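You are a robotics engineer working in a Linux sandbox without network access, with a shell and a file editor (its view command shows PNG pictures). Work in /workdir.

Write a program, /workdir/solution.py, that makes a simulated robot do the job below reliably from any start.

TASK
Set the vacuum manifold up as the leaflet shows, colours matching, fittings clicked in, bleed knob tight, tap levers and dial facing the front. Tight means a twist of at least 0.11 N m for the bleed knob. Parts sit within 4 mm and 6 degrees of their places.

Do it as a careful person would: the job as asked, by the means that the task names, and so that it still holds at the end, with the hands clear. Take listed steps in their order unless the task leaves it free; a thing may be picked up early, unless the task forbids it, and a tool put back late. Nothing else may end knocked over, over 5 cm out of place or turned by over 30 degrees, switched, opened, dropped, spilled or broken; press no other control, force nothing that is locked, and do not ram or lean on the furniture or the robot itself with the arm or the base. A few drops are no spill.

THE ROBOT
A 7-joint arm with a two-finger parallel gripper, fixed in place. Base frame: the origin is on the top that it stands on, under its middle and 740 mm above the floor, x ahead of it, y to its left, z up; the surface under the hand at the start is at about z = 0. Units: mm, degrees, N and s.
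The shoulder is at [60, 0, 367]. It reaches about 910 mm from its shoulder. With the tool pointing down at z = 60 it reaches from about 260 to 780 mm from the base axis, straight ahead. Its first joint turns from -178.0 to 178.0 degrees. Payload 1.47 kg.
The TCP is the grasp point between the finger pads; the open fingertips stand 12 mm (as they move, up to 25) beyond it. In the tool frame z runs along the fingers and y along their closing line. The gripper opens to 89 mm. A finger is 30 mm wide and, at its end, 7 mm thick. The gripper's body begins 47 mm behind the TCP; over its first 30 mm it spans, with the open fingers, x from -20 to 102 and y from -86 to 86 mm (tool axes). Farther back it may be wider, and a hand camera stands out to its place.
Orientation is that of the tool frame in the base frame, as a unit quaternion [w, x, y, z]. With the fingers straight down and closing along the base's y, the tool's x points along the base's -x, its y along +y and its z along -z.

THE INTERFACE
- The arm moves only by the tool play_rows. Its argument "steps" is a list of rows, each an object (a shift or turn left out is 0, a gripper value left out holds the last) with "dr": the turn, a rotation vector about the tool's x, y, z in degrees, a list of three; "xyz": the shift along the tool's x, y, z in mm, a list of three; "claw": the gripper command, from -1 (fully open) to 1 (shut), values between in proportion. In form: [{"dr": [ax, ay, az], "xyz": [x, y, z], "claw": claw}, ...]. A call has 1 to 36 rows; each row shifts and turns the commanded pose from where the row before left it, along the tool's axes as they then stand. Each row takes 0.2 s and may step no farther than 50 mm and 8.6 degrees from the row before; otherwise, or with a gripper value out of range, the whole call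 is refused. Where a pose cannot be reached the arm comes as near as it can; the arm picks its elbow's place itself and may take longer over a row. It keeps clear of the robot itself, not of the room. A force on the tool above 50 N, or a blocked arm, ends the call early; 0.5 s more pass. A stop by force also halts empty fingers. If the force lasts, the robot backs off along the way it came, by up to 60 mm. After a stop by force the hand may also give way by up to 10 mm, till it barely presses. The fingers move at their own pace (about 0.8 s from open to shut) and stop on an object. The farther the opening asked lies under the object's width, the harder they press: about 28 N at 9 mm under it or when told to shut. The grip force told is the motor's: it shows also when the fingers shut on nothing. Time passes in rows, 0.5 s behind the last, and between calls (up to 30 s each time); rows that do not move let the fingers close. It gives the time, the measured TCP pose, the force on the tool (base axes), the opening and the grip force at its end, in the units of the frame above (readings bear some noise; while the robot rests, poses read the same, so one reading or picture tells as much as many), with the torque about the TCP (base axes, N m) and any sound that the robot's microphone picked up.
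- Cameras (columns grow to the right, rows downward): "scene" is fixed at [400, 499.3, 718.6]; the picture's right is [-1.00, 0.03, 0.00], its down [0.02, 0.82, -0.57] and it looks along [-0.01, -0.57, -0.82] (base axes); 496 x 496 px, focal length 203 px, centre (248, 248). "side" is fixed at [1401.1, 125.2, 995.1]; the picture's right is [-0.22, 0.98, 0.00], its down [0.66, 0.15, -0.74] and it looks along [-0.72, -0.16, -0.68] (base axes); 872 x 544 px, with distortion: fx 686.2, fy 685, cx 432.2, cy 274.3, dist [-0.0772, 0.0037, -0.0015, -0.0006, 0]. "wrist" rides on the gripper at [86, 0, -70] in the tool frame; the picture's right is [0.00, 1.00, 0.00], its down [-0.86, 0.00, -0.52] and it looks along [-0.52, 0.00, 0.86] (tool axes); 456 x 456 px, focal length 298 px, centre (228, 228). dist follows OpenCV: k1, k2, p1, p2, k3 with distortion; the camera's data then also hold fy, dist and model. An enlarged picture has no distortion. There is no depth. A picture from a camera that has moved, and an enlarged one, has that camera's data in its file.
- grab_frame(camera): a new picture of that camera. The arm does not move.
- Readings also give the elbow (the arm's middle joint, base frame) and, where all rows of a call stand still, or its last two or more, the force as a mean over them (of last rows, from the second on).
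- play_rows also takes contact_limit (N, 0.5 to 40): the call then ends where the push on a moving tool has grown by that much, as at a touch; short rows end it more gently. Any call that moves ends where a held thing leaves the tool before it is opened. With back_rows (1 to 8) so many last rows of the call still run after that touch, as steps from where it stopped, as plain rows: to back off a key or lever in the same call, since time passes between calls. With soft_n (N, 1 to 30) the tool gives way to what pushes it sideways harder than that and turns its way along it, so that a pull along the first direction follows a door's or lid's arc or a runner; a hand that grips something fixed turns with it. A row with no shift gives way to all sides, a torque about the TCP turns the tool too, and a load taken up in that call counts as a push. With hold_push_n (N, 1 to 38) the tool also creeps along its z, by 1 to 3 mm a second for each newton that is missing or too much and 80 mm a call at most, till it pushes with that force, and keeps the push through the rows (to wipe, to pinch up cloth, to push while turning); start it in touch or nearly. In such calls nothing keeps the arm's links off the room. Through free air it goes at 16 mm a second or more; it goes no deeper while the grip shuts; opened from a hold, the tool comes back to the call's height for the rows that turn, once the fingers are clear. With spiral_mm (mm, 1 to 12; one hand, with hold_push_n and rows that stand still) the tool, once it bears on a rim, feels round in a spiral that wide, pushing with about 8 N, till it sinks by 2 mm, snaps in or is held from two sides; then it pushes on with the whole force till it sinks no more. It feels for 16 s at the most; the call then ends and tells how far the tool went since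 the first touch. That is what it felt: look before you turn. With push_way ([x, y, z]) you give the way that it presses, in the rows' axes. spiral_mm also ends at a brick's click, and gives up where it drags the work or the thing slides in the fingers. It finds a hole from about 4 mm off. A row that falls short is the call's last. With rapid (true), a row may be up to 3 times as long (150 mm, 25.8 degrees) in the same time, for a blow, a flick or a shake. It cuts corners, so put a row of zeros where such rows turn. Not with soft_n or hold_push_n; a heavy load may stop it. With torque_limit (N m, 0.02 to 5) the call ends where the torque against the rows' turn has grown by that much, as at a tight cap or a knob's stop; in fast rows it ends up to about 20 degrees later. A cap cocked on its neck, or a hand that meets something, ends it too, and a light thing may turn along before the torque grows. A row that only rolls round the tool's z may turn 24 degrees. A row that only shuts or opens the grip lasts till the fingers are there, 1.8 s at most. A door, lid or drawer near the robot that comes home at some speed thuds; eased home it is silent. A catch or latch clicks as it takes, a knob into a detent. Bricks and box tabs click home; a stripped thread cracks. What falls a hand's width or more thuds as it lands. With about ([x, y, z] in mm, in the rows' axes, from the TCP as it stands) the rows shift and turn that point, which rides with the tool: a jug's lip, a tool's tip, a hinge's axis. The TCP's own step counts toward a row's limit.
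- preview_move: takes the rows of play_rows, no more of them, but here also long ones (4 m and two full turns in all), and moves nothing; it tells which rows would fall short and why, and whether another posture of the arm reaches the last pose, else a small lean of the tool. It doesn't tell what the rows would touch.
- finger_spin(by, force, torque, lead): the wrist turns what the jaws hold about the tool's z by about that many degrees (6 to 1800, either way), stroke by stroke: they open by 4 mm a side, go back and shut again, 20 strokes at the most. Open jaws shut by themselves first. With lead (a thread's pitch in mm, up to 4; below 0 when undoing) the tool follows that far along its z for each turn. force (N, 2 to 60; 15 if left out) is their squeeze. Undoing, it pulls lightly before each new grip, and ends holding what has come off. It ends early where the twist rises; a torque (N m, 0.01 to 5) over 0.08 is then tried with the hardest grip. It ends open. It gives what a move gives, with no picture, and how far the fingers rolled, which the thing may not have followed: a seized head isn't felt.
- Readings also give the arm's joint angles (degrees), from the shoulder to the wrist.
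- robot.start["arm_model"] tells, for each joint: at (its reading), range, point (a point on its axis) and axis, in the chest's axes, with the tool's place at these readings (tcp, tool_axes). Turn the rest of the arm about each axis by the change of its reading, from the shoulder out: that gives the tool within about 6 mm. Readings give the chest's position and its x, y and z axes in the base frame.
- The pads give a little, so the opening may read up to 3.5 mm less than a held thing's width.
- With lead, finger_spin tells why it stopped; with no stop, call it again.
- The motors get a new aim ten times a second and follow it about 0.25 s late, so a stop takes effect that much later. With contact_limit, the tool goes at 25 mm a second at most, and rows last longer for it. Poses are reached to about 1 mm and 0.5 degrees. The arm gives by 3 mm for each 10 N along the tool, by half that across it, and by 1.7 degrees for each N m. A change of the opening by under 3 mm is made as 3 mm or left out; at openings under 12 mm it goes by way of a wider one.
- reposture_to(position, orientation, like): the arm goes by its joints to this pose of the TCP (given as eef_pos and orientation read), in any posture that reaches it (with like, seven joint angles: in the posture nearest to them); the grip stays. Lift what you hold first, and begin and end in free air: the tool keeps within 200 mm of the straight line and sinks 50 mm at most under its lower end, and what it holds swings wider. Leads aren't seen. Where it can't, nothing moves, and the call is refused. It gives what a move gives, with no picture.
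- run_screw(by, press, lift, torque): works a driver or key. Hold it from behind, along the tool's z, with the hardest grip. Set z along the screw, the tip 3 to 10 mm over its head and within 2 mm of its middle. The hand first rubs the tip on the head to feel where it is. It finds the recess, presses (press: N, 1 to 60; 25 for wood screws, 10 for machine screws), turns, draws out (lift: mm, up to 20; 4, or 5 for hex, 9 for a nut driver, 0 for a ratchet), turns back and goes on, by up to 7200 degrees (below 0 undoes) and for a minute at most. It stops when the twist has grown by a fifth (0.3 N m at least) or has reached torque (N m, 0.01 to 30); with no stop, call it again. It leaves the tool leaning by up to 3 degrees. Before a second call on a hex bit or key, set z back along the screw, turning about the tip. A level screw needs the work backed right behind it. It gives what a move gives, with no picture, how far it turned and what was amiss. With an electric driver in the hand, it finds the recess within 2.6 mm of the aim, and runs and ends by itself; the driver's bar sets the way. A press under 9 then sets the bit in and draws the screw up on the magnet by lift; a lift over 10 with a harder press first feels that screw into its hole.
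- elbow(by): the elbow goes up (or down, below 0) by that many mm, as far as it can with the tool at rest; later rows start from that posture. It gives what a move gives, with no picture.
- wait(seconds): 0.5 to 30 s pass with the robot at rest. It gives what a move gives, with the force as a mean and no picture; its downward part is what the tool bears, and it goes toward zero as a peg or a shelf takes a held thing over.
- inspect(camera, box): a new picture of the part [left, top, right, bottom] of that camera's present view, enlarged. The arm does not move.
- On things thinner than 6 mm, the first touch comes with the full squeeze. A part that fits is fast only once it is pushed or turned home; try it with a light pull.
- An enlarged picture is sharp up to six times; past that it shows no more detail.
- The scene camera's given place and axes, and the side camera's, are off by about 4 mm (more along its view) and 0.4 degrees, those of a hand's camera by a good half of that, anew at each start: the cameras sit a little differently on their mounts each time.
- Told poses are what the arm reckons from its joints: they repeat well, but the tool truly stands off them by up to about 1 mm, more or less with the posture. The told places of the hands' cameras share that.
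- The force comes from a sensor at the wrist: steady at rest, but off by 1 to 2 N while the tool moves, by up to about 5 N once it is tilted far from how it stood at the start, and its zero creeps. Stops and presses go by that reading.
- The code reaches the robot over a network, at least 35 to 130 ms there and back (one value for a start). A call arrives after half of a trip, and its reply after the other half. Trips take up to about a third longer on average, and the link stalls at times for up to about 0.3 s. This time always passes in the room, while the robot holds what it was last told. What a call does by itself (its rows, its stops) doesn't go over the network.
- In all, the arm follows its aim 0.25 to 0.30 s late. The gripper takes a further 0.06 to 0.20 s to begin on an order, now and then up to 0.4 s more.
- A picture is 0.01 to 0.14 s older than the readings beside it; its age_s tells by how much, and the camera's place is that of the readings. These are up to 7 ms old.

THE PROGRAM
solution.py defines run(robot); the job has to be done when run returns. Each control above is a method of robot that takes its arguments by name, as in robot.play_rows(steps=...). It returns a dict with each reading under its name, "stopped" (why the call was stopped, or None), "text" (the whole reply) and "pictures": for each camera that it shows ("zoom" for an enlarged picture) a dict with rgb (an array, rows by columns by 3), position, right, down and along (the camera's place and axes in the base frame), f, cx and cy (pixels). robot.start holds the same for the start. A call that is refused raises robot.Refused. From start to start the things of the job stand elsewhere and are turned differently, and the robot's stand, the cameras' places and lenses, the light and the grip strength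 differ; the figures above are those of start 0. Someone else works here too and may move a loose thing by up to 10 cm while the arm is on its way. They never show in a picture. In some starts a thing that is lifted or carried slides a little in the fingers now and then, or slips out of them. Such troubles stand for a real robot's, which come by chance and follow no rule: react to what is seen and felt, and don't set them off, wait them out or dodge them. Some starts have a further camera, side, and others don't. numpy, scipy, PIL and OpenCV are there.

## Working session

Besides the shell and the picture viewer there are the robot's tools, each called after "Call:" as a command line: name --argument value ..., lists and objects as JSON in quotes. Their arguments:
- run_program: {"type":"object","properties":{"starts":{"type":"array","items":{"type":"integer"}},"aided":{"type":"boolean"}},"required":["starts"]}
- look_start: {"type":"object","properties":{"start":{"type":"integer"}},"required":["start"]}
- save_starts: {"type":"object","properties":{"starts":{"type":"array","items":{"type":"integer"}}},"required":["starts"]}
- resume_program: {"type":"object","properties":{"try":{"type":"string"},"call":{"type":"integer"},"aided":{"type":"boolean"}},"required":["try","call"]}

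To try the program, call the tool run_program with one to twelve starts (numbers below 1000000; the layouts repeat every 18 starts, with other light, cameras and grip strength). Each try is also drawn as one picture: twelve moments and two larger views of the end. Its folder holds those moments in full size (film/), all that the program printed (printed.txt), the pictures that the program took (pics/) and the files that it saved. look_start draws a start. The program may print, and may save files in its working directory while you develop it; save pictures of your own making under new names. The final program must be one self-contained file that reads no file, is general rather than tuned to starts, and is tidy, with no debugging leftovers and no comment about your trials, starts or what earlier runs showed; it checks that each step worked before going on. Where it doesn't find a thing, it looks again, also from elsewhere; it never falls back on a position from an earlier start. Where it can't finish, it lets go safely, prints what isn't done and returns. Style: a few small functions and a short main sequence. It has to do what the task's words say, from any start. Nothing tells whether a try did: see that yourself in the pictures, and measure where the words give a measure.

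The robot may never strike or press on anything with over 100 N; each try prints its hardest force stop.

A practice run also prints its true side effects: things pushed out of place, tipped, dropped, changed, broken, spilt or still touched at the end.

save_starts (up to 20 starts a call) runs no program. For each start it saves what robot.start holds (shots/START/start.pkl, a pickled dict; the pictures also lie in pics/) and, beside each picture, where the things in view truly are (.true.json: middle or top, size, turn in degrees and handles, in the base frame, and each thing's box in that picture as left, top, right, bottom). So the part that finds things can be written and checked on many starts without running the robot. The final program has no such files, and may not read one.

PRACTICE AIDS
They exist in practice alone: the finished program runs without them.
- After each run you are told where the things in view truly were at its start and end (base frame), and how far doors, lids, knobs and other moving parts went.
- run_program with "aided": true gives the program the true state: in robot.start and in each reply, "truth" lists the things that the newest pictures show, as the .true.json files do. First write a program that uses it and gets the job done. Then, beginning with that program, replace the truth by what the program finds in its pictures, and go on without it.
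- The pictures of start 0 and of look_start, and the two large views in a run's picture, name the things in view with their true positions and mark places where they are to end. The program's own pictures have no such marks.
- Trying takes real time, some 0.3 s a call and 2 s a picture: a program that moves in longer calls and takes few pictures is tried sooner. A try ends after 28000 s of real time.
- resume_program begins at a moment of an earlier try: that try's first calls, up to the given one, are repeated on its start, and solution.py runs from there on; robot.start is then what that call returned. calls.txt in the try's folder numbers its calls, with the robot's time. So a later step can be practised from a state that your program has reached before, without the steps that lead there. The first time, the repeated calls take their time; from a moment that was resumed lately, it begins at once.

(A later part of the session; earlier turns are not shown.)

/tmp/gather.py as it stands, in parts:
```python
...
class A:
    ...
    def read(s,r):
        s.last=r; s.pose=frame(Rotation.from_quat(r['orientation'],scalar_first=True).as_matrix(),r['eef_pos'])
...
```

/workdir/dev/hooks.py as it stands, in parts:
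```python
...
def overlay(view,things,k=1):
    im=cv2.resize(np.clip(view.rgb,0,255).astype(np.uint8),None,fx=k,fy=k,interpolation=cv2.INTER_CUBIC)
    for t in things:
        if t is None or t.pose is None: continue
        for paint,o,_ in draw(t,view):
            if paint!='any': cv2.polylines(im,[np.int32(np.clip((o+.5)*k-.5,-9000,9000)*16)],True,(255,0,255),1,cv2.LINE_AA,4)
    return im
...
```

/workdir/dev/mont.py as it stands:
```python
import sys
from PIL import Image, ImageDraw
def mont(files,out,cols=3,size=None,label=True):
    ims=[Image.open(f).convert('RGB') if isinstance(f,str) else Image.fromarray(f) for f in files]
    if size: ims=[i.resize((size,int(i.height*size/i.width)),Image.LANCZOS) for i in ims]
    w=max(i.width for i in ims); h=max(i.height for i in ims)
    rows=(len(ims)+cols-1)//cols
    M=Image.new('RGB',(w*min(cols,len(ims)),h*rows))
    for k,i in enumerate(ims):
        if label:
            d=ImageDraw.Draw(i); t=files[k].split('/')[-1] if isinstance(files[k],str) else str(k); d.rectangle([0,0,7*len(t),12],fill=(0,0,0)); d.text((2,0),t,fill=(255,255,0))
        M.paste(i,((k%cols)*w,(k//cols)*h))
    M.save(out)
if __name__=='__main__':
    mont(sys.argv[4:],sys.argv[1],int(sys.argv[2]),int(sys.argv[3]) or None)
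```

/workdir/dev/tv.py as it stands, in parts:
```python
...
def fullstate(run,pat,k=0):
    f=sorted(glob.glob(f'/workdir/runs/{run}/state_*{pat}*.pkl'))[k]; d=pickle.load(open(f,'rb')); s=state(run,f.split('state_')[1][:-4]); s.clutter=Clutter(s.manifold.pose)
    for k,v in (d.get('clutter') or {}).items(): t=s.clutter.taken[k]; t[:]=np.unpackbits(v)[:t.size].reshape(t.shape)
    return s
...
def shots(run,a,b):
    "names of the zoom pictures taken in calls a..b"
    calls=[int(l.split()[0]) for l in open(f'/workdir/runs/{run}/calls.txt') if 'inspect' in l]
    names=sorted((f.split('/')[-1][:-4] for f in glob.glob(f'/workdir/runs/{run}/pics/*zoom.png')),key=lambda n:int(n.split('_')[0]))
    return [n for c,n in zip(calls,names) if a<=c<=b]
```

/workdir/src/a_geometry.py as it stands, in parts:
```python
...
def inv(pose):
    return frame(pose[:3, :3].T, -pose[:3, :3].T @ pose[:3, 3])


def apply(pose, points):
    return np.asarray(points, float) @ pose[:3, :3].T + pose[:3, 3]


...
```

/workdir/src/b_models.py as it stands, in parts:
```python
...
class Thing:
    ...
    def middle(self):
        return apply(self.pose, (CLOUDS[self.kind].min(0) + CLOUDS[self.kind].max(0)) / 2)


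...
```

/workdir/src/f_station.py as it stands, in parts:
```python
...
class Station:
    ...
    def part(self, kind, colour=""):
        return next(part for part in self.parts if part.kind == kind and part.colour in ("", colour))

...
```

```bash
cd /workdir; cat src/h_seats.py src/i_steps.py
```

```text
# ---------------------------------------------------------------- where the parts belong

# For each kind: what takes it, the height of its foot there when it is home, and how far the foot is then sunk in.
SEATS = {
    "carrier": ("manifold", TANK_FLOOR, TANK_RIM - TANK_FLOOR),
    "vial": ("carrier", 4, 28),
    "lid": ("manifold", TANK_RIM - 21, 21),
    "knob": ("manifold", BAR_TOP - 7, 7),
    "nipple": ("manifold", BAR_TOP - 12, 12),
    "gauge": ("manifold", BAR_TOP - 11, 11),
    "tap": ("lid", 43 - 8, 8),
    "cartridge": ("tap", 35 - 8, 8),
}
DROP_IN = ("carrier", "vial", "lid")
# The parts that have to face the front: how far down the fingertips go to turn them, and the width there.
FLATS = {"gauge": ((0, 0, 50), 22), "tap": ((0, -4.7, 12), 22)}


def host(station, part):
    kind = SEATS[part.kind][0]
    return station.manifold if kind == "manifold" else station.part(kind, part.colour)


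def seat(station, part):
    """The part's pose when it is home."""
    base = host(station, part)
    x, y = (BAR_X[part.kind], BAR_Y) if part.kind in BAR_X else (0, 0)
    if part.kind in ("vial", "tap"):
        x = PORT_X[part.colour]
    pose = base.pose if base is station.manifold or base.done else seat(station, base)
    return pose @ shift(x, y, SEATS[part.kind][1])


def places(station, part):
    """The poses in which to put the part in, with a cost where it would have to be turned afterwards."""
    angles = {"lid": [0], "carrier": [0, 180]}.get(part.kind, range(0, 360, 15))
    return [(5 * (angle != 0 and part.kind in FLATS), seat(station, part) @ turn(Z, angle)) for angle in angles]


def offset(station, part):
    """How far the part is from its seat: along x, y and z, and about them."""
    return untwist(inv(seat(station, part)) @ part.pose)


def azimuth(station, part):
    return heading((inv(seat(station, part)) @ part.pose)[:3, 0])


def in_hole(station, part):
    return part.pose is not None and (np.abs(offset(station, part)[:3]) < (5, 5, 9)).all()


def move_with_fittings(station, thing, pose):
    for part in station.parts:
        if host(station, part) is thing and in_hole(station, part):
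            move_with_fittings(station, part, pose @ inv(thing.pose) @ part.pose)
    thing.pose = pose


def follow_manifold(station):
    """Looks for the manifold around its last place."""
    manifold = station.manifold
    if station.aim_camera(apply(manifold.pose, (0, BAR_Y, 0)), 520):
        for score, found in sightings(manifold, [station.wide_view()], [])[:1]:
            if score > SURE:
                move_with_fittings(station, manifold, found.pose)


def sight_hole(station, part):
    """Measures where the part's hole is now: the lid and the carrier have play, and the manifold stands loose."""
    base = station.part("lid") if part.kind == "cartridge" else host(station, part)
    hole = apply(seat(station, part), (0, 0, SEATS[part.kind][2]))
    if part.kind in LARGE:
        hole = apply(base.pose, (0, BAR_Y, BAR_TOP))
    station.arm.open_to(FULLY_OPEN)
    views = station.look_over(hole, 85, (0, 180, 270, 90), 10)
    found = fit(base, views, (3, 3, 0.05, 0.02, 0.02, 1), reaches=(8, 5, 3, 1.5, 0.8)) if views else base
    note_host(station, base, found, views)
    if likeness_in(found, views) < 0.35:
        follow_manifold(station)
        raise Setback(f"the {base} is not where it was")
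    move_with_fittings(station, base, found.pose)


def look_at_seat(station, part):
    """Looks for the part in its hole, and notes just how it stands; returns the views of it, if it is there."""
    home = part.at(seat(station, part))
    station.arm.open_to(FULLY_OPEN)
    sides = ((0, 180, 270, 90), 10) if part.kind in DROP_IN else ((225, 315, 270, 180, 0), 40)
    views = station.look_over(home.middle(), 140 if part.kind in LARGE else 60, *sides)
    for view in views:
        view.colour_blind = part.kind not in DROP_IN
    start = raised(home.pose, 3 * (not part.done and part.kind not in DROP_IN))
    if in_hole(station, part):
        start = start @ turn(Z, azimuth(station, part))
    lean = 0.3 if part.kind in LARGE else 3
    leeway = (4, 4, 3, lean, lean, 2 if part.kind in LARGE else 8 if part.kind in FLATS else 0.1)
    options = []
    for angle in range(0, 360, 20 if part.kind in FLATS else 360) if views else ():
        found = fit(part.at(start @ turn(Z, angle)), views, leeway)
        merit = likeness_in(found, views) * sum(edge_support(found, view, 0.2) for view in views)
        options.append((merit * (1.1 if abs(wrap(angle)) < 30 else 1), found))
    for _, found in ranked(options)[:1]:
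        note_seen(station, part, found, views)
        if likeness_in(found, views) > 0.42:
            part.pose = found.pose
            return views
    return []

# ---------------------------------------------------------------- taking and leaving

def hover(station, part, grasp):
    station.arm.open_to(grasp.wide)
    pose = grasp.settled(part) @ grasp.tool
    station.travel(pose, max(50, 95 - hand_floor(pose, grasp.wide)))


def grip(station, part, grasp):
    """Goes down onto a part from just above it and shuts the fingers on it."""
    arm, pose = station.arm, part.pose @ grasp.tool
    arm.move(raised(pose, 12), 10, contact_limit=8)
    arm.move(pose, 3, contact_limit=8)
    arm.open_to(0)
    if abs(arm.width - grasp.width + 1) > 3.5:
        arm.open_to(grasp.wide)
        raise Setback(f"the fingers did not shut on the {part} as they should")
    grasp.tool = grasp.first = grasp.tool @ twist(untwist(inv(pose) @ arm.pose) * (1, 0, 1, 0, 1, 0))
    station.held, station.grasp, station.taken_from = part, grasp, part.pose


def pick(station, part, grasp, views):
    """Takes a loose part and lifts it till it is free to go."""
    arm = station.arm
    hover(station, part, grasp)
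    view = station.close_view(part.cloud())
    found = resting_fit(part, views + [view], (3, 1.5, 0.8))
    note_hover(station, found, view)
    if likeness_in(found, [view]) < 0.4 and view.shows(found.cloud()).mean() > 0.5:
        raise Setback(f"the {part} has moved")
    part.pose, grasp.swivel = grasp.settled(squared(found)), None
    grip(station, part, grasp)
    arm.move(raised(arm.pose, 15), 5)
    way = (station.cluttered_room().way_out(arm.width, station.load()) - arm.pose)[:3, 3]
    if way.any():
        arm.move(shift(way) @ arm.pose, 5, contact_limit=8)
        station.taken_from = shift(way) @ station.taken_from


def has_slid(station):
    """Sees how the part sits in the fingers now, and tells whether that has changed much."""
    station.check_hold()
    grasp, view = station.grasp, station.close_view(station.held.cloud())
    before = station.held.at(view.tool @ inv(grasp.tool))
    found = fit_in_hand(before, view)
    note_grasp(station, view, before, found)
    grasp.tool = inv(found.pose) @ view.tool
    return np.abs(untwist(inv(before.pose) @ found.pose)).max() > 2


def bring_over(station, place, height):
    """Brings the held part well above a place, and tells whether it is still held as it was."""
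    station.travel(place @ station.grasp.tool, max(height + 30, 110 - place[2, 3]))
    return not has_slid(station)


def release(station):
    arm = station.arm
    arm.open_to(station.grasp.leave)
    station.held = None
    arm.move(raised(arm.pose, 20), 5)
    arm.move(raised(arm.pose, 40))


def put_down(station, place):
    """Puts the held part down on the bench."""
    arm, grasp, pose = station.arm, station.grasp, station.arm.pose
    if np.linalg.norm((pose - place @ grasp.tool)[:2, 3]) > 3 or pose[2, 3] > (place @ grasp.tool)[2, 3] + 20:
        bring_over(station, place, 20)
        fits = access(station.cluttered_room(), station.held.at(place), grasp, LEAVING)[1]
        pose = place @ (grasp.tool if fits else grasp.first)
        station.travel(pose, 110)
        arm.move(raised(pose, 30), 15)
    arm.slide(raised(arm.pose, (place @ grasp.first - arm.pose)[2, 3] - 8), 3, contact_limit=4)
    station.check_hold()
    release(station)


def back_off(station):
    """After a setback: puts a part that is still held back where it came from, and lifts the hand clear."""
    arm = station.arm
    with suppress(Setback):
        if station.held:
            station.check_hold()
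            station.grasp.leave = station.grasp.wide
            if arm.pose[2, 3] > (station.taken_from @ station.grasp.first)[2, 3] + 20:
                arm.slide(raised(arm.pose, 25), 4, contact_limit=10)
            put_down(station, station.taken_from)
    with suppress(Setback):
        if station.held:
            arm.slide(raised(arm.pose, -hand_floor(arm.pose, arm.width)), 4, contact_limit=4)
            station.held.pose = arm.pose @ inv(station.grasp.tool)
            release(station)
    with suppress(Setback):
        arm.move(raised(arm.pose, np.clip(110 - hand_floor(arm.pose, arm.width), 40, 110)), 10)
        arm.open_to(FULLY_OPEN)


# ---------------------------------------------------------------- putting in

def carry(station, place):
    """Brings the held part over its hole. If it slides in the fingers, the hand may have to stand another way there."""
    part, grasp = station.held, station.grasp
    for _ in range(4):
        if bring_over(station, place, SEATS[part.kind][2]):
            return place
        _, leave, place = best_place(station.cluttered_room(), part, grasp, places(station, part))
        if place is None:
            break
        grasp.leave = leave
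    raise Setback(f"the {part} has slid too far in the fingers")


def lower(station, place):
    """Lowers the held part till it touches something, and returns its height above the place."""
    arm = station.arm
    station.check_hold()
    height = station.held.pose[2, 3] - place[2, 3]
    if arm.slide(raised(arm.pose, -height - 7), 2 + max(height, 0) // 12, contact_limit=4):
        raise Setback(f"there is nothing under the {station.held}")
    station.check_hold()
    note(station, place, "down")
    return station.held.pose[2, 3] - place[2, 3]


def lift_out(station, place, height):
    """Lifts the held part till its foot is so high over its hole. Tells whether it came, rather than holding on."""
    arm = station.arm
    rise = (place @ station.grasp.tool - arm.pose)[2, 3] + SEATS[station.held.kind][2] + height
    return rise <= 0 or arm.slide(raised(arm.pose, rise), 3, contact_limit=7)


def enters(station, place, aside):
    """Lowers the held part so much beside the place, and tells whether it has gone into its hole."""
    arm, kind = station.arm, station.held.kind
    if not lift_out(station, place, 5):
        lower(station, place)
        return True
    arm.move(shift(aside) @ raised(place @ station.grasp.tool, SEATS[kind][2] + 5), 5, contact_limit=7)
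    left = lower(station, place)
    if kind == "cartridge":
        return arm.press(19, 3.3) > 2.2 and arm.pushed > 7
    if kind != "knob" and left > 2.5 and arm.rub() > 1:
        left = lower(station, place)
    return kind == "knob" or left < min(0.55 * SEATS[kind][2], 8)


def insert(station, place):
    """Puts the held part into its hole, trying round about if it lands on the rim."""
    arm, part = station.arm, station.held
    place = carry(station, place)
    note_state(station, f"{part} over")
    arm.heard.clear()
    for number in range(11):
        if enters(station, place, 1.1 * number ** 0.5 * turn(Z, 137.5 * number)[:3, 0]) or arm.clicked():
            break
        if (number % 4 == 1 or part.kind == "cartridge") and lift_out(station, place, 10):
            place = carry(station, place)
    else:
        raise Setback(f"the {part} does not go in")
    release(station)
    facing = np.abs(untwist(inv(seat(station, part)) @ place)).max() < 1
    part.pose = place if part.kind in FLATS else seat(station, part)
    part.square = part.kind not in FLATS or (facing and station.grasp.width == FLATS[part.kind][1])
    part.done = part.kind in DROP_IN or arm.clicked()


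def plan(station, part, aside):
    """The grasp with which to move a part, where to, and whether that is its hole rather than a stop on the way."""
    room, goals = station.cluttered_room(part), places(station, part)
    cost, grasp, place = NO_WAY if aside else plan_transfer(room, part, grasps(part), goals)
    if cost > 5.5 + 5 * (part.kind in FLATS) and part.detours < 3:
        _, way_round, stop = plan_detour(room, station.manifold, part, goals, min(cost + 2, 22))
        if way_round:
            return way_round, stop, False
    return grasp, place, True


def make_room(station, part):
    """Moves the loose part that lies nearest to this one out of the way."""
    tree = cKDTree(part.cloud())
    near = [(-tree.query(other.cloud())[0].min() - 25 * other.detours, other) for other in station.known(part)
            if other in station.parts and not in_hole(station, other)]
    if not near or ranked(near)[0][0] < -70:
        raise Setback(f"the fingers cannot get at the {part}")
    other = ranked(near)[0][1]
    other.detours += 1
    bring(station, other, aside=True)


def bring(station, part, aside=False):
    """Takes a loose part to its hole, or else to where it can be gripped better."""
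    if not aside:
        sight_hole(station, part)
    views = station.examine(part) or look_at_seat(station, part) or station.search(part)
    part.done, part.square = False, part.kind not in FLATS
    if in_hole(station, part):
        return
    part.pose = squared(part).pose
    grasp, place, direct = plan(station, part, aside)
    if grasp is None:
        return None if aside else make_room(station, part)
    note_plan(station, part, grasp, place, direct)
    station.tried += [grasp.settled(part) @ grasp.tool, place @ grasp.tool]
    pick(station, part, grasp, views)
    if direct:
        insert(station, place)
    else:
        put_down(station, place)
        part.detours += 1
    del station.tried[-2:]


# ---------------------------------------------------------------- making fast

def from_above(station, part, tip, opening, yaws, turns=(0,)):
    """The tool's best pose on a part in its hole, pointing down with its tip at a spot, with room for some turns."""
    room, options = station.room(part), []
    for yaw in yaws:
        tool = shift(tip) @ turn(Z, yaw) @ turn(Y, 180) @ shift(0, 0, -fingertip(opening))
        poses = [part.pose @ turn(Z, angle) @ tool for angle in turns]
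        first = room.posture(poses[0])
        if first is not None and room.posture(poses[-1], first) is not None:
            gap = min(room.gap(pose, opening, 10) for pose in poses)
            if gap > 0.5:
                options.append((gap - abs(first[6] - station.arm.joints[6]) / 200, tool))
    if not options:
        raise Setback(f"the fingers cannot get at the {part}")
    return ranked(options)[0][1]


def turn_to_front(station, part):
    """Grips a fitting that stands in its hole by its flat faces, and turns it."""
    arm, (tip, width), askew = station.arm, FLATS[part.kind], azimuth(station, part)
    back, seen = np.clip(-askew, -100, 100), apply(part.pose, tip)
    part.pose = seat(station, part) @ shift(0, 0, 1.5 * (not part.done)) @ turn(Z, askew)
    goal = part.pose @ turn(Z, back)
    tool = from_above(station, part, tip, width + 10, (0, 180), np.linspace(0, back, 13))
    grasp = Grasp(tool, width, width + 16, width + 10)
    part.pose = shift((seen - apply(part.pose, tip)) * (0.5, 0.5, 0)) @ part.pose
    hover(station, part, grasp)
    grip(station, part, grasp)
    station.held = None
    turned = all(arm.slide(goal @ tool, contact_limit=15, torque_limit=0.5) for _ in range(2))
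    note(station, goal, "turned")
    release(station)
    part.pose, part.square = goal, turned and back == -askew


def push_home(station, part):
    """Presses a part into its hole with the shut fingertips, no harder than it takes to click, and sets it upright."""
    arm, points = station.arm, CLOUDS[part.kind]
    top = points[np.linalg.norm(points[:, :2], axis=1) < 10, 2].max()
    lean = part.pose[:3, 2] * (top, top, 0) * (part.kind == "cartridge")
    part.pose = seat(station, part) @ turn(Z, azimuth(station, part))
    pose = shift(lean) @ part.pose @ from_above(station, part, (0, 0, top), 0, range(0, 360, 30))
    arm.open_to(0)
    station.travel(pose, 60)
    arm.move(raised(pose, 14), 10, contact_limit=6)
    arm.heard.clear()
    if arm.slide(raised(pose, -6), 2, contact_limit=4) or arm.pose[2, 3] > pose[2, 3] + 9:
        part.pose = None
        raise Setback(f"the {part} does not stand in its hole")
    height = (arm.pose - pose)[2, 3]
    height -= arm.press(8 if part.kind in DROP_IN else 39, aside=-lean)
    part.done = arm.clicked() or height < 2
    note_pushed(station, height, lean)
    arm.move(raised(arm.pose, 50), 10)


def tighten(station, knob):
    """Screws the knob in by short strokes, for which the hand has room beside the tank, till it twice resists.

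    If it never does and can be lifted, it has missed its thread and is put in again.
    """
    arm, resisted = station.arm, 0
    knob.pose = seat(station, knob)
    grasp = Grasp(from_above(station, knob, (0, 0, 18), 42, (90, 270), (-20, 20)), 27.6, 42, 42)
    pose = knob.pose @ grasp.tool
    hover(station, knob, grasp)
    arm.move(raised(pose, 4), 6, contact_limit=8)
    for stroke in range(64):
        arm.move(raised(pose, max(4 - stroke / 9, 0)) @ turn(Z, -20), contact_limit=10)
        arm.call("finger_spin", by=40, force=15, torque=0.15, lead=1)
        resisted = resisted + 1 if "torque asked for" in arm.text else 0
        if resisted == 2:
            note(station, None, f"tight after {stroke}")
            knob.done = True
            arm.move(pose, contact_limit=10)
            arm.move(raised(pose, 70), 10)
            return
    knob.pose = raised(knob.pose, 6)
    grip(station, knob, grasp)
    if arm.slide(raised(arm.pose, 10), 2, contact_limit=6):
        insert(station, seat(station, knob))
    else:
        release(station)


# ---------------------------------------------------------------- the job

def advance(station, part):
    """Does the next thing that the part needs. Tells whether it is finished."""
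    if not in_hole(station, part):
        bring(station, part)
    elif part.kind == "vial":
        return True
    elif not look_at_seat(station, part):
        part.pose = None
        raise Setback(f"the {part} is not seen in its hole")
    elif part.kind in FLATS and (not part.square or abs(azimuth(station, part)) > 7):
        turn_to_front(station, part)
    elif not part.done or offset(station, part)[2] > 3.5:
        (tighten if part.kind == "knob" else push_home)(station, part)
    else:
        part.pose = seat(station, part) @ twist(offset(station, part) * (1, 1, 0, 0, 0, 1) * (part.kind in LARGE))
        return True
    return False


def persist(station, step, *arguments, tries=14):
    """Repeats a step till it tells that it is finished, backing off after each setback."""
    for _ in range(tries):
        try:
            if step(station, *arguments):
                return True
        except Setback as setback:
            print(f"Trying again: {setback}.")
            back_off(station)
    return False


def run(robot):
    station = Station(robot)
    to_do = list(station.parts)
    if persist(station, Station.take_stock, tries=3):
        while to_do and persist(station, advance, to_do[0]):
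            to_do.pop(0)
    back_off(station)
    print("Not done: " + ", ".join(map(str, to_do)) if to_do else "The manifold is set up.")
```

```bash
cd /workdir; cat dev/build.sh dev/hooks.py dev/full.py dev/drop.py dev/lib.py dev/log.sh dev/kview.py dev/routes.py
```

```text
#!/bin/bash
# usage: build.sh [extra dev files...]
cd /workdir; python3 - "$@" <<'P'
import sys,glob
fs=sorted(glob.glob('src/*.py'))+sys.argv[1:]
open('solution.py','w').write('\n\n\n'.join(open(f).read().strip('\n') for f in fs)+'\n')
P
python3 -c "import ast;ast.parse(open('/workdir/solution.py').read())" && wc -l solution.py
import pickle, time
np.set_printoptions(precision=2, suppress=True, linewidth=200)
def overlay(view,things,k=1):
    im=cv2.resize(np.clip(view.rgb,0,255).astype(np.uint8),None,fx=k,fy=k,interpolation=cv2.INTER_CUBIC)
    for t in things:
        if t is None or t.pose is None: continue
        for paint,o,_ in draw(t,view):
            if paint!='any': cv2.polylines(im,[np.int32(np.clip((o+.5)*k-.5,-9000,9000)*16)],True,(255,0,255),1,cv2.LINE_AA,4)
    return im
N=[0]
def show(name,view,things):
    N[0]+=1; cv2.imwrite(f'v{N[0]:03d}_{name}.jpg'.replace(' ','_'),overlay(view,things)[...,::-1])
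def pack(v): return (np.clip(v.rgb,0,255).astype(np.uint8),v.f,v.centre+.5,v.tool,v.opening)
class Proxy:
    def __init__(s,r,n=0): s._r=r; s.n=n; s.start=r.start; s.Refused=r.Refused
    def __getattr__(s,k):
        f=getattr(s._r,k)
        def g(**a): s.n+=1; return f(**a)
        return g
def save(st,name):
    d=dict(taken_from=st.taken_from,bias=st.arm.bias,square=[t.square for t in st.things],poses=[t.pose for t in st.things],done=[t.done for t in st.things],lens=st.lens,tint=st.tint,n=st.arm.robot.n,model=st.arm.robot.start['arm_model'],f=st.focal,
           clutter=None if st.clutter is None else {k:np.packbits(v) for k,v in st.clutter.taken.items()},origin=getattr(st,'origin',None),
           held=None if st.held is None else st.things.index(st.held),grasp=None if st.grasp is None else vars(st.grasp))
    open(f'state_{st.arm.robot.n:04d}_{name}.pkl'.replace(' ','_'),'wb').write(pickle.dumps(d))
def begin(robot):
    if 'STATE' not in globals(): return Station(Proxy(robot))
    import base64,gzip; d=pickle.loads(gzip.decompress(base64.b64decode(STATE))); p=Proxy(robot,d['n']); p.start=dict(robot.start,arm_model=d['model'],pictures={'wrist':{'f':d['f']}})
    st=Station(p); st.lens,st.tint=d['lens'],d['tint']
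    for t,a,b in zip(st.things,d['poses'],d['done']): t.pose,t.done=a,b
    if d['held'] is not None: st.held,st.grasp=st.things[d['held']],Grasp(**d['grasp'])
    st.clutter=Clutter(st.manifold.pose); st.taken_from=d.get('taken_from'); st.arm.bias=d.get('bias',np.zeros(3)); st.arm.note(robot.start)
    for t,q in zip(st.things,d.get('square',[])): t.square=q
    for k,v in (d.get('clutter') or {}).items(): t=st.clutter.taken[k]; t[:]=np.unpackbits(v)[:t.size].reshape(t.shape)
    return st
def extra(text):
    return ' | '.join(l for l in text.split('\n') if l.split(':')[0] not in('eef_pos','orientation','contact_force','moment','grip_width','grasp_force','joint angles','elbow','chest position','chest axes','joints allow a turn about the tool\'s z of'))
def showpts(name,view,pts,things=()):
    im=overlay(view,things)
    for P in pts:
        for u,v in view.project(P).round().astype(int):
            if 0<=u<im.shape[1] and 0<=v<im.shape[0]: im[v,u]=(255,255,0) if P[0,2]<20 else (255,0,0)
    N[0]+=1; cv2.imwrite(f'v{N[0]:03d}_{name}.jpg'.replace(' ','_'),im[...,::-1])


def left(st,place): return (inv(st.manifold.pose)[:3,:3]@(st.arm.pose@inv(st.grasp.tool)-place)[:3,3])
def brief(t):
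    t=extra(t)
    for a,b in (("the force on the tool changed by as much as was asked; the commanded pose now lies on the row's line, as far along as the tool got",'touch'),('; the commanded pose is now the measured one',''),('it sank and bears again, or is held from two sides','sank'),('the tool went since the first touch','went'),('stopped in row','row')): t=t.replace(a,b)
    return ' | '.join(x for x in t.split(' | ') if not x.startswith(('t:','mean force')))
def note(st,place,tag): print('   ',tag,'' if place is None else left(st,place).round(1),'F',st.arm.force,'w',st.arm.width,brief(st.arm.text)[:200])
SCORES={}
def note_score(part,score): SCORES[str(part)]=score
def note_plan(st,part,g,place,direct): print(f'{part} #{st.arm.robot.n}','direct' if direct else 'DETOUR','slants %.0f %.0f'%(slant(part.pose@g.tool),slant(place@g.tool)),'w',g.width,g.wide,'' if g.swivel is None else 'SWIVEL %.0f'%np.linalg.norm(untwist(g.swivel)[3:]),'lik %.2f'%SCORES.get(str(part),0),'at',apply(inv(st.manifold.pose),part.middle()).round())
def note_grasp(st,view,part,found):
    T=view.tool; print('    held %.2f'%edge_support(part,view,.25),'' if found is part else 'SLID %s %.2f'%(np.r_[T[:3,:3].T@(found.pose-part.pose)[:3,3],untwist(inv(T)@found.pose@inv(part.pose)@T)[4]][[0,2,3]].round(1),edge_support(found,view,.25)))
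    show(f'{part} held',view,[found]); keep('held',st,part,[view])
def note_seen(st,part,found,views):
    print('    seen',untwist(inv(seat(st,part))@found.pose).round(1),'lik %.2f'%likeness_in(found,views),len(views))
    for v in views: show(f'{part} seen',v,[found])
    keep('seen',st,found,views)
def keep(tag,st,part,views):
    pickle.dump(dict(kind=part.kind,colour=part.colour,pose=part.pose,lens=st.lens,tint=st.tint,views=[pack(v) for v in views],poses=[t.pose for t in st.things]),open(f'k{st.arm.robot.n:04d}_{tag}_{part}.pkl'.replace(' ','_'),'wb'))
def note_host(st,base,found,views):
    print('  host',base,untwist(inv(base.pose)@found.pose)[[0,1,5]].round(1),'lik %.2f'%likeness_in(found,views),len(views)); keep('host',st,base,views)
def note_hover(st,found,view):
    print('    hover lik %.2f shown %.2f'%(likeness_in(found,[view]),view.shows(found.cloud()).mean())); show(f'{found} hover',view,[found]); keep('hover',st,found,[view])
def note_press(arm,rest,sent,gone): print('      .',(arm.force-rest).round(1),gone.round(1),'eased' if sent is None else sent.round(1),'SNAP' if arm.clicked() else '',arm.stopped or '')
def note_pushed(st,height,lean): print('    pushed to %.1f'%height,'lean',lean.round(1),'SNAP' if st.arm.clicked() else 'SILENT')
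def note_state(st,name): save(st,name)
def note_stock(st,views):
    keep('stock',st,st.manifold,views); print('stock missing',[str(p) for p in st.parts if p.pose is None],'lens',untwist(inv(CAMERA)@st.lens))
def run(robot):
    import traceback
    st=begin(robot); t0=time.time(); out=[]; setbacks=[]
    global back_off
    plain=back_off
    def back_off(s): setbacks.append(s.arm.robot.n); print('  (setback at #%d)'%s.arm.robot.n); plain(s)
    try:
        if st.manifold.pose is None: persist(st,Station.take_stock,tries=3)
        for part in st.parts:
            if not part.done and (host(st,part) is st.manifold or host(st,part).done) and str(part) not in globals().get('SKIP',()):
                save(st,str(part))
                if not persist(st,advance,part,tries=11): print('FAILED',part); out.append(str(part)); part.done=False
                if str(part)==globals().get('STOP') or len(out)>3: break
                if time.time()-t0>5400: out.append('TIME after '+str(part)); break
    except Exception: traceback.print_exc(file=__import__('sys').stdout); out.append('CRASH')
    plain(st); print('\n'*3000+f'calls {st.arm.robot.n} real {time.time()-t0:.0f} cpu {time.process_time():.0f} setbacks {len(setbacks)} failed',out)
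plain_carry=carry; DROP=[]
def carry(st,place):
    if not DROP:
        rng=np.random.default_rng(int(abs(st.manifold.pose[:2,3]).sum()))
        DROP.extend(['-']+[n for n,p in (('carrier',.25),('red vial',.6),('green vial',.5),('lid',.25),('knob',.5),('gauge',.6),('red tap',.5),('blue tap',.3),('yellow cartridge',.3)) if rng.random()<p]); print('DROPS',DROP)
    if str(st.held) in DROP:
        DROP.remove(str(st.held)); st.check_hold()
        for spot in itertools.islice(free_spots(st.cluttered_room(),st.manifold,110 if st.held.kind in LARGE else 45),4):
            pose=shift((spot-st.held.middle())*(1,1,0))@st.arm.pose
            for yaw in (0,60,-60,120,-120):
              with suppress(Setback):
                st.travel(about(spot,turn(Z,yaw))@pose,110-st.held.cloud()[:,2].min()); st.arm.open_to(st.grasp.wide); st.arm.open_to(0); print('DROPPED',st.held,'at',apply(inv(st.manifold.pose),spot).round(),st.arm.heard)
                raise KeyError
    return plain_carry(st,place)
plain_insert=insert
def insert(st,place):
    try: plain_insert(st,place)
    except KeyError: raise Setback('dropped on purpose')
__name__='lib'
for _f in ('reach','near'): exec(open(f'/workdir/dev/{_f}.py').read())
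#!/bin/bash
# log.sh run from to
grep -v '^ *\. \|^$\|setback at' /workdir/runs/$1/printed.txt | sed 's/(stopped in row \([0-9]*\): the force on the tool changed.*/(touch in row \1)/; s/stops so far: [0-9]*, the hardest at//' | cut -c1-140 | sed -n "/$2/,/$3/p" | head -${4:-60}
exec(open('/workdir/dev/tv.py').read())
def K(f):
    d=pickle.load(open(f,'rb')); vs=[unpack(p,d['lens'],d['tint']) for p in d['views']]; return d,vs,Thing(d['kind'],d['colour'],d['pose'])
if __name__=='__main__':
    ims=[]
    for f in sys.argv[2:]:
        d,vs,t=K(f)
        for v in vs:
            im=overlay(v,[t]); im=cv2.resize(im,(456,456),interpolation=cv2.INTER_AREA); cv2.putText(im,f.split('start')[1][:-4],(30,12),0,.45,(255,255,0),1); ims.append(im)
    mont(ims,'/tmp/m.png',int(sys.argv[1]),None if int(sys.argv[1])<4 else 380)
"for each part of a layout: plan as live, then check that the routes exist"
exec(open('/workdir/dev/lib.py').read())
def goto(s,pose,above):
    near=s.arm.posture(pose); goal=raised(pose,above)
    up,over=s.room().route(goal,s.arm.width,s.load((0,12,-12)),near)
    s.arm.joints=s.arm.posture(goal,over); s.arm.pose=goal
    assert s.arm.joints is not None,'down ik'
def emulate(s,t):
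    out=[]
    for _ in range(4):
        t.pose=squared(t).pose; g,place,direct=plan(s,t,False)
        if g is None: return out+['NONE']
        out.append(('' if direct else 'det ')+'w%.0f %.0f/%.0f'%(g.width,slant(g.settled(t)@g.tool),slant(place@g.tool))+('' if g.swivel is None else ' SW'))
        try:
            stage='hover'; pose=g.settled(t)@g.tool; s.arm.width=g.wide; goto(s,pose,max(50,95-hand_floor(pose,g.wide)))
            t.pose,g.swivel=g.settled(t),None; s.held,s.grasp=t,g; s.arm.width=g.width; s.arm.pose=raised(pose,15); s.arm.joints=s.arm.posture(s.arm.pose,s.arm.joints)
            stage='out'; way=s.cluttered_room().way_out(g.width,s.load()); s.arm.pose=way; s.arm.joints=s.arm.posture(way,s.arm.joints)
            stage='carry'; goto(s,place@g.tool,max((SEATS[t.kind][2] if direct else 20)+30,110-place[2,3]))
        except (Setback,AssertionError) as e: out.append(f'FAIL {stage} {e}'); s.held=None; return out
        s.held=None; t.pose=place
        if direct: return out
        t.detours+=1
    return out
def layout(n):
    s=Station(FakeRobot(n)); P=pickle.load(open(f'/tmp/poses{n}.pkl','rb'))
    for t,p in zip(s.things,P): t.pose=p
    s.clutter=Clutter(s.manifold.pose); s.clutter.taken=pickle.load(open(f'/tmp/clut{n}.pkl','rb')); return s
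if 'routes' in sys.argv[0]:
  for n in sys.argv[1:]:
    s=layout(n); res=[]; T0=time.time()
    for t in s.parts:
        if t.pose is not None:
            s.arm=Arm(FakeRobot(n)); o=emulate(s,t)
            if len(o)>1 or 'NONE' in o: res.append(f'{t.colour[:1]}{t.kind[:4]}: '+', '.join(o))
        t.pose=seat(s,t); t.done=True
    print('==',n,'%.0fs'%(time.time()-T0),'; '.join(res),flush=True)
```

```bash
cd /workdir; for n in 1 15 17; do echo "=========== $n"; grep -n "DROPS" runs/041_start$n/printed.txt; dev/log.sh 041_start$n '^knob' 'FAILED knob' 40; done
```

```text
=========== 1
5:DROPS ['-', 'red vial', 'green vial', 'knob', 'red tap']
knob #455 direct slants 0 0 w 27.6 41.6  lik 0.89 at [  60. -134.   25.]
    hover lik 0.73 shown 1.00
DROPPED knob at [-240.   35.    0.] {'thud'}
Trying again: dropped on purpose.
  host manifold [ 0.1 -0.  -0. ] lik 0.76 2
Trying again: the fingers cannot get at the knob.
  host manifold [-0.  -0.1  0. ] lik 0.76 2
Trying again: the fingers cannot get at the knob.
  host manifold [ 0.   0.3 -0. ] lik 0.79 2
Trying again: the fingers cannot get at the knob.
  host manifold [-0.1 -0.2 -0. ] lik 0.77 2
Trying again: the fingers cannot get at the knob.
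  host manifold [-0.3 -0.3  0.1] lik 0.73 2
Trying again: the fingers cannot get at the knob.
  host manifold [0.1 0.  0. ] lik 0.73 2
Trying again: the fingers cannot get at the knob.
  host manifold [ 0.4  0.5 -0.1] lik 0.77 2
Trying again: the fingers cannot get at the knob.
  host manifold [-0.1  0.1  0.1] lik 0.78 2
Trying again: the fingers cannot get at the knob.
  host manifold [-0.  -0.1 -0. ] lik 0.77 2
Trying again: the fingers cannot get at the knob.
  host manifold [-0.2 -0.1  0.1] lik 0.75 2
Trying again: the fingers cannot get at the knob.
FAILED knob
=========== 15
5:DROPS ['-', 'green vial', 'knob', 'gauge']
knob #368 direct slants 0 0 w 27.6 41.6  lik 0.87 at [ 117. -126.   14.]
    hover lik 0.89 shown 1.00
DROPPED knob at [ 225. -280.    0.] {'thud'}
Trying again: dropped on purpose.
  host manifold [0.1 0.1 0. ] lik 0.81 2
Trying again: the fingers cannot get at the knob.
  host manifold [-0.  0.  0.] lik 0.81 2
Trying again: the fingers cannot get at the knob.
  host manifold [ 0.1 -0.1 -0.1] lik 0.80 2
Trying again: the fingers cannot get at the knob.
  host manifold [-0.4 -0.   0.1] lik 0.81 2
Trying again: the fingers cannot get at the knob.
  host manifold [ 0.4  0.2 -0.1] lik 0.81 2
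Trying again: the fingers cannot get at the knob.
  host manifold [ 0.1 -0.1 -0. ] lik 0.82 2
Trying again: the fingers cannot get at the knob.
  host manifold [-0.2 -0.3  0. ] lik 0.81 2
Trying again: the fingers cannot get at the knob.
  host manifold [ 0.   0.2 -0. ] lik 0.81 2
Trying again: the fingers cannot get at the knob.
  host manifold [0.1 0.1 0. ] lik 0.81 2
Trying again: the fingers cannot get at the knob.
  host manifold [ 0. -0. -0.] lik 0.81 2
Trying again: the fingers cannot get at the knob.
FAILED knob
=========== 17
5:DROPS ['-', 'red vial', 'green vial', 'knob', 'red tap']
knob #959 direct slants 0 0 w 27.6 41.6  lik 0.84 at [   6. -123.   25.]
    hover lik 0.70 shown 1.00
DROPPED knob at [ 270. -280.   -0.] {'thud'}
Trying again: dropped on purpose.
  host manifold [ 0.1 -0.1 -0. ] lik 0.80 2
Trying again: the fingers cannot get at the knob.
  host manifold [-0.  0. -0.] lik 0.79 2
Trying again: the fingers cannot get at the knob.
  host manifold [0. 0. 0.] lik 0.80 2
Trying again: the fingers cannot get at the knob.
  host manifold [-0.1 -0.  -0. ] lik 0.80 2
Trying again: the fingers cannot get at the knob.
  host manifold [0.  0.1 0. ] lik 0.80 2
Trying again: the fingers cannot get at the knob.
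  host manifold [ 0.1 -0.1 -0. ] lik 0.80 2
Trying again: the fingers cannot get at the knob.
  host manifold [ 0.  0. -0.] lik 0.81 2
Trying again: the fingers cannot get at the knob.
  host manifold [-0.1  0.   0. ] lik 0.80 2
Trying again: the fingers cannot get at the knob.
  host manifold [ 0.1 -0.1 -0. ] lik 0.80 2
Trying again: the fingers cannot get at the knob.
  host manifold [-0.1 -0.   0. ] lik 0.80 2
Trying again: the fingers cannot get at the knob.
FAILED knob
```

```bash
cd /workdir; for n in 1 3 4 7 10 12 15 17; do echo "== $n"; grep "DROP\|FAILED" runs/041_start$n/printed.txt; done; cat dev/reach.py dev/near.py dev/tv.py | head -120
```

```text
== 1
DROPS ['-', 'red vial', 'green vial', 'knob', 'red tap']
DROPPED red vial at [ 435. -280.   -0.] {'thud'}
DROPPED green vial at [ 435. -280.   -0.] {'thud'}
DROPPED knob at [-240.   35.    0.] {'thud'}
FAILED knob
DROPPED red tap at [  15. -280.    0.] {'snap', 'thud'}
FAILED red tap
== 3
DROPS ['-', 'blue tap']
DROPPED blue tap at [ 135. -280.   -0.] {'snap', 'thud'}
== 4
DROPS ['-', 'red vial', 'lid']
DROPPED red vial at [-300.   95.   -0.] {'thud'}
FAILED red vial
DROPPED lid at [ 345. -280.    0.] set()
FAILED lid
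== 7
DROPS ['-', 'red vial', 'green vial']
DROPPED red vial at [ 120. -280.   -0.] {'thud'}
DROPPED green vial at [ 105. -280.   -0.] {'thud'}
== 10
DROPS ['-', 'red vial', 'green vial', 'knob', 'gauge', 'red tap', 'blue tap', 'yellow cartridge']
DROPPED red vial at [  60. -280.    0.] {'thud'}
DROPPED green vial at [  60. -280.    0.] {'thud'}
DROPPED knob at [  60. -280.   -0.] {'thud'}
DROPPED gauge at [  60. -280.   -0.] {'snap', 'thud'}
FAILED gauge
DROPPED red tap at [  75. -280.    0.] {'snap', 'thud'}
DROPPED blue tap at [  75. -280.    0.] {'snap', 'thud'}
DROPPED yellow cartridge at [ 105. -280.    0.] {'snap', 'thud'}
== 12
DROPS ['-', 'green vial', 'lid', 'gauge', 'red tap', 'yellow cartridge']
DROPPED green vial at [ 120. -280.   -0.] {'thud'}
DROPPED lid at [  75. -280.    0.] set()
DROPPED gauge at [ 120. -280.    0.] {'snap', 'thud'}
DROPPED red tap at [ 120. -280.   -0.] {'snap', 'thud'}
FAILED red tap
DROPPED yellow cartridge at [ 120. -280.   -0.] {'snap', 'thud'}
== 15
DROPS ['-', 'green vial', 'knob', 'gauge']
DROPPED green vial at [ 300. -280.    0.] {'thud'}
DROPPED knob at [ 225. -280.    0.] {'thud'}
FAILED knob
DROPPED gauge at [ 135. -250.    0.] {'snap', 'thud'}
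== 17
DROPS ['-', 'red vial', 'green vial', 'knob', 'red tap']
DROPPED red vial at [ 330. -280.   -0.] {'thud'}
DROPPED green vial at [ 330. -280.   -0.] {'thud'}
DROPPED knob at [ 270. -280.   -0.] {'thud'}
FAILED knob
DROPPED red tap at [-255.    5.    0.] {'thud', 'snap'}
FAILED red tap
exec(open('/workdir/dev/kview.py').read().split("if __name__")[0])
from collections import Counter
def why(s,t):
    room=s.cluttered_room(t); C=Counter(); G=list(grasps(t))
    for c,g in G:
        pose=t.pose@g.tool; cl=clearance(room,t,g,TAKING)[1]
        w='blocked' if not cl else 'ik' if s.arm.posture(pose) is None else 'arm' if room.posture(pose) is None else 'rise' if not access(room,t,g,TAKING)[1] else 'OK'
        C[w,g.width]+=1
    r=t.middle()-s.arm.shoulder; print(t,t.middle().round(),'r %.0f'%np.hypot(*r[:2]),'axis vs radial %.0f'%wrap(heading(t.pose[:3,2])-heading(r)),dict(C))
if __name__=='__main__':
    s=fullstate('038_start7','green_cartridge'); why(s,s.part('cartridge','green'))
    s=fullstate('038_start12','red_cartridge'); why(s,s.part('cartridge','red')); why(s,s.part('cartridge','green'))
    for tilt in (0,15,30,38,45,52,60,70):
        for flip in (0,180):
            best=0
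            for r in range(700,900,4):
                pose=shift(60+r,0,2)@turn(Y,180-tilt)@turn(Z,flip)@shift(0,0,-24); pose=raised(pose,1.3-hand_floor(pose,20))
                j=s.arm.posture(pose)
                if j is not None: best=(r,j.round(),apply(pose,(0,0,15)).round())
            print(tilt,flip,best)
exec(open('/workdir/dev/kview.py').read().split("if __name__")[0])
def nearmap(s,t,k=3,R=110):
    "top view, robot at the left (radial = right)"
    room=s.cluttered_room(t); c=t.middle(); F=shift(c*(1,1,0))@turn(Z,heading(c-s.arm.shoulder)); im=np.zeros((2*R*k,2*R*k,3),np.uint8)
    P=apply(inv(F),room.barred); P=P[np.argsort(P[:,2])]; P=P[P[:,2]<200]
    LUT=cv2.applyColorMap(np.uint8([range(256)]),cv2.COLORMAP_JET)[0][:,::-1]
    for pts,col in ((P,None),(apply(inv(F),t.cloud()),(255,0,255))):
        pts=pts[(np.abs(pts[:,:2])<R-3).all(1)]; u=np.int32((pts[:,0]+R)*k); v=np.int32((R-pts[:,1])*k)
        for du,dv in itertools.product(range(2*k),repeat=2): im[v+dv,u+du]=col or LUT[np.clip(30+pts[:,2]*2,0,255).astype(int)]
    cv2.putText(im,f'{t} r{np.hypot(*(c-s.arm.shoulder)[:2]):.0f}',(5,22),0,.8,(255,255,255),2); return im
if __name__=='__main__':
    a=fullstate('038_start7','green_cartridge'); b=fullstate('038_start12','red_cartridge')
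    mont([nearmap(a,a.part('cartridge','green')),nearmap(b,b.part('cartridge','red'))],'/tmp/m.png',2,600)
import sys,pickle,glob,json,time
for f in sorted(glob.glob('/workdir/src/*.py')): exec(compile(open(f).read(),f,'exec'))
exec(open('/workdir/dev/hooks.py').read())
sys.path.insert(0,'/workdir/dev')
from mont import mont
TRUTH=json.load(open('/workdir/dev/truth.json'))
def mk(tiles,tint,lens=CAMERA,opening=88.8):
    p=tiles[0]; tool=frame(np.stack([p['right'],p['down'],p['along']],1),p['position'])@inv(CAMERA)
    t=[levelled(q['rgb'],tint) for q in tiles]
    rgb=t[0] if len(t)==1 else np.concatenate([np.concatenate(t[:2],1),np.concatenate(t[2:],1)])
    return View(rgb,p['f'],(p['cx'],p['cy']),tool,lens,opening,tint)
def unpack(p,lens,tint): return View(p[0].astype(np.float32),p[1],p[2],p[3],lens,p[4],tint)
NAMES={'carrier':'vial carrier','lid':'manifold lid','nipple':'brass hose nipple','gauge':'small dial gauge'}
def truth_err(s,t):
    n=NAMES.get(t.kind,str(t)); T=TRUTH[str(int(s)%18)]
    if n not in T: return None
    return t.middle()-T[n]['centre']
class FakeRobot:
    def __init__(s,n): s.start=pickle.load(open(f'/workdir/shots/{int(n)%18}/start.pkl','rb'))
def pic(run,name,lens=CAMERA,tint=np.array([-.11,-.08]),opening=88):
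    from PIL import Image
    d=json.load(open(f'/workdir/runs/{run}/pics/{name}.json')); d['rgb']=np.array(Image.open(f'/workdir/runs/{run}/pics/{name}.png').convert('RGB'))
    return mk([d],tint,lens,opening)
def state(run,pat):
    d=pickle.load(open(sorted(glob.glob(f'/workdir/runs/{run}/state_*{pat}*.pkl'))[0],'rb')); s=Station(FakeRobot(run.split('start')[1])); s.lens,s.tint=d['lens'],d['tint']
    for t,a,b in zip(s.things,d['poses'],d['done']): t.pose,t.done=a,b
    if d['held'] is not None: s.held,s.grasp=s.things[d['held']],Grasp(**d['grasp'])
    s.n=d['n']; return s
def rectify(view,T,xr,yr,k=8,grid=5):
    "picture on the x-y plane of frame T"
    xs=np.arange(xr[0],xr[1],1/k);ys=np.arange(yr[1],yr[0],-1/k)
    P=apply(T,np.stack(np.meshgrid(xs,ys,0),-1)[:,:,0]); uv=np.float32(view.project(P))
    im=cv2.remap(np.uint8(np.clip(view.rgb,0,255)),uv[...,0],uv[...,1],cv2.INTER_CUBIC); ov=im.copy()
    for x in range(int(np.ceil(xr[0]/grid))*grid,int(xr[1])+1,grid): u=int(round((x-xr[0])*k)); cv2.line(ov,(u,0),(u,im.shape[0]),(255,0,255),1)
    for y in range(int(np.ceil(yr[0]/grid))*grid,int(yr[1])+1,grid): v=int(round((yr[1]-y)*k)); cv2.line(ov,(0,v),(im.shape[1],v),(255,0,255),1)
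    im=cv2.addWeighted(im,.65,ov,.35,0)
    for x in range(int(np.ceil(xr[0]/grid/2))*grid*2,int(xr[1])+1,2*grid): cv2.putText(im,str(x),(int((x-xr[0])*k)+2,im.shape[0]-4),0,.4,(255,0,255),1)
    for y in range(int(np.ceil(yr[0]/grid/2))*grid*2,int(yr[1])+1,2*grid): cv2.putText(im,str(y),(2,int((yr[1]-y)*k)-2),0,.4,(255,0,255),1)
    return im
def fullstate(run,pat,k=0):
    f=sorted(glob.glob(f'/workdir/runs/{run}/state_*{pat}*.pkl'))[k]; d=pickle.load(open(f,'rb')); s=state(run,f.split('state_')[1][:-4]); s.clutter=Clutter(s.manifold.pose)
    for k,v in (d.get('clutter') or {}).items(): t=s.clutter.taken[k]; t[:]=np.unpackbits(v)[:t.size].reshape(t.shape)
    return s
def clutmap(s,k=1):
    im=np.zeros((330,500,3),np.uint8)
    for i,l in enumerate(s.clutter.taken): im[...,i]=255*s.clutter.taken[l]
    for t in s.known():
        q=np.round((apply(inv(s.manifold.pose),t.cloud())[:,:2]+(440,380))/2).astype(int); q=q[(q>=0).all(1)&(q<(500,330)).all(1)]; im[q[:,1],q[:,0]]=np.maximum(im[q[:,1],q[:,0]],70)
    return cv2.resize(im[::-1],None,fx=k,fy=k,interpolation=cv2.INTER_NEAREST)
def shots(run,a,b):
    "names of the zoom pictures taken in calls a..b"
    calls=[int(l.split()[0]) for l in open(f'/workdir/runs/{run}/calls.txt') if 'inspect' in l]
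    names=sorted((f.split('/')[-1][:-4] for f in glob.glob(f'/workdir/runs/{run}/pics/*zoom.png')),key=lambda n:int(n.split('_')[0]))
    return [n for c,n in zip(calls,names) if a<=c<=b]
```

```bash
cd /workdir; cat > /tmp/a1.py <<'E'
exec(open('/workdir/dev/lib.py').read())
from PIL import Image
ims=[]
for n in (1,15,17):
    run=f'041_start{n}'
    s=fullstate(run,'nipple'); k=s.part('knob'); print(n,s.n,k.pose.round(2)[:3], apply(inv(s.manifold.pose),k.middle()).round())
    for name in shots(run,s.n-12,s.n)[-2:]:
        v=pic(run,name,s.lens,s.tint); ims.append(overlay(v,[k]))
    why(s,k)
mont(ims,'/tmp/m.png',3,456)
E
rm -f /tmp/m.png; OMP_NUM_THREADS=1 python3 -u /tmp/a1.py
```

```text
1 678 [[ -0.71  -0.7   -0.   292.02]
 [ -0.7    0.71  -0.   159.38]
 [  0.    -0.    -1.    27.46]] [-206.  -13.   14.]
knob [292. 159.  14.] r 281 axis vs radial -134 {('blocked', 27.6): 20, ('OK', 27.6): 90, ('ik', 27.6): 10}
15 587 [[  0.21   0.98   0.   588.4 ]
 [  0.98  -0.21  -0.     5.16]
 [  0.     0.    -1.    27.44]] [ 238. -327.   14.]
knob [588.   5.  14.] r 528 axis vs radial -10 {('ik', 27.6): 10, ('OK', 27.6): 110}
17 1164 [[  0.03  -1.    -0.   568.72]
 [ -1.    -0.03  -0.     3.23]
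 [  0.     0.    -1.    27.5 ]] [ 269. -329.   14.]
knob [569.   3.  14.] r 509 axis vs radial -113 {('OK', 27.6): 154, ('ik', 27.6): 14}
```

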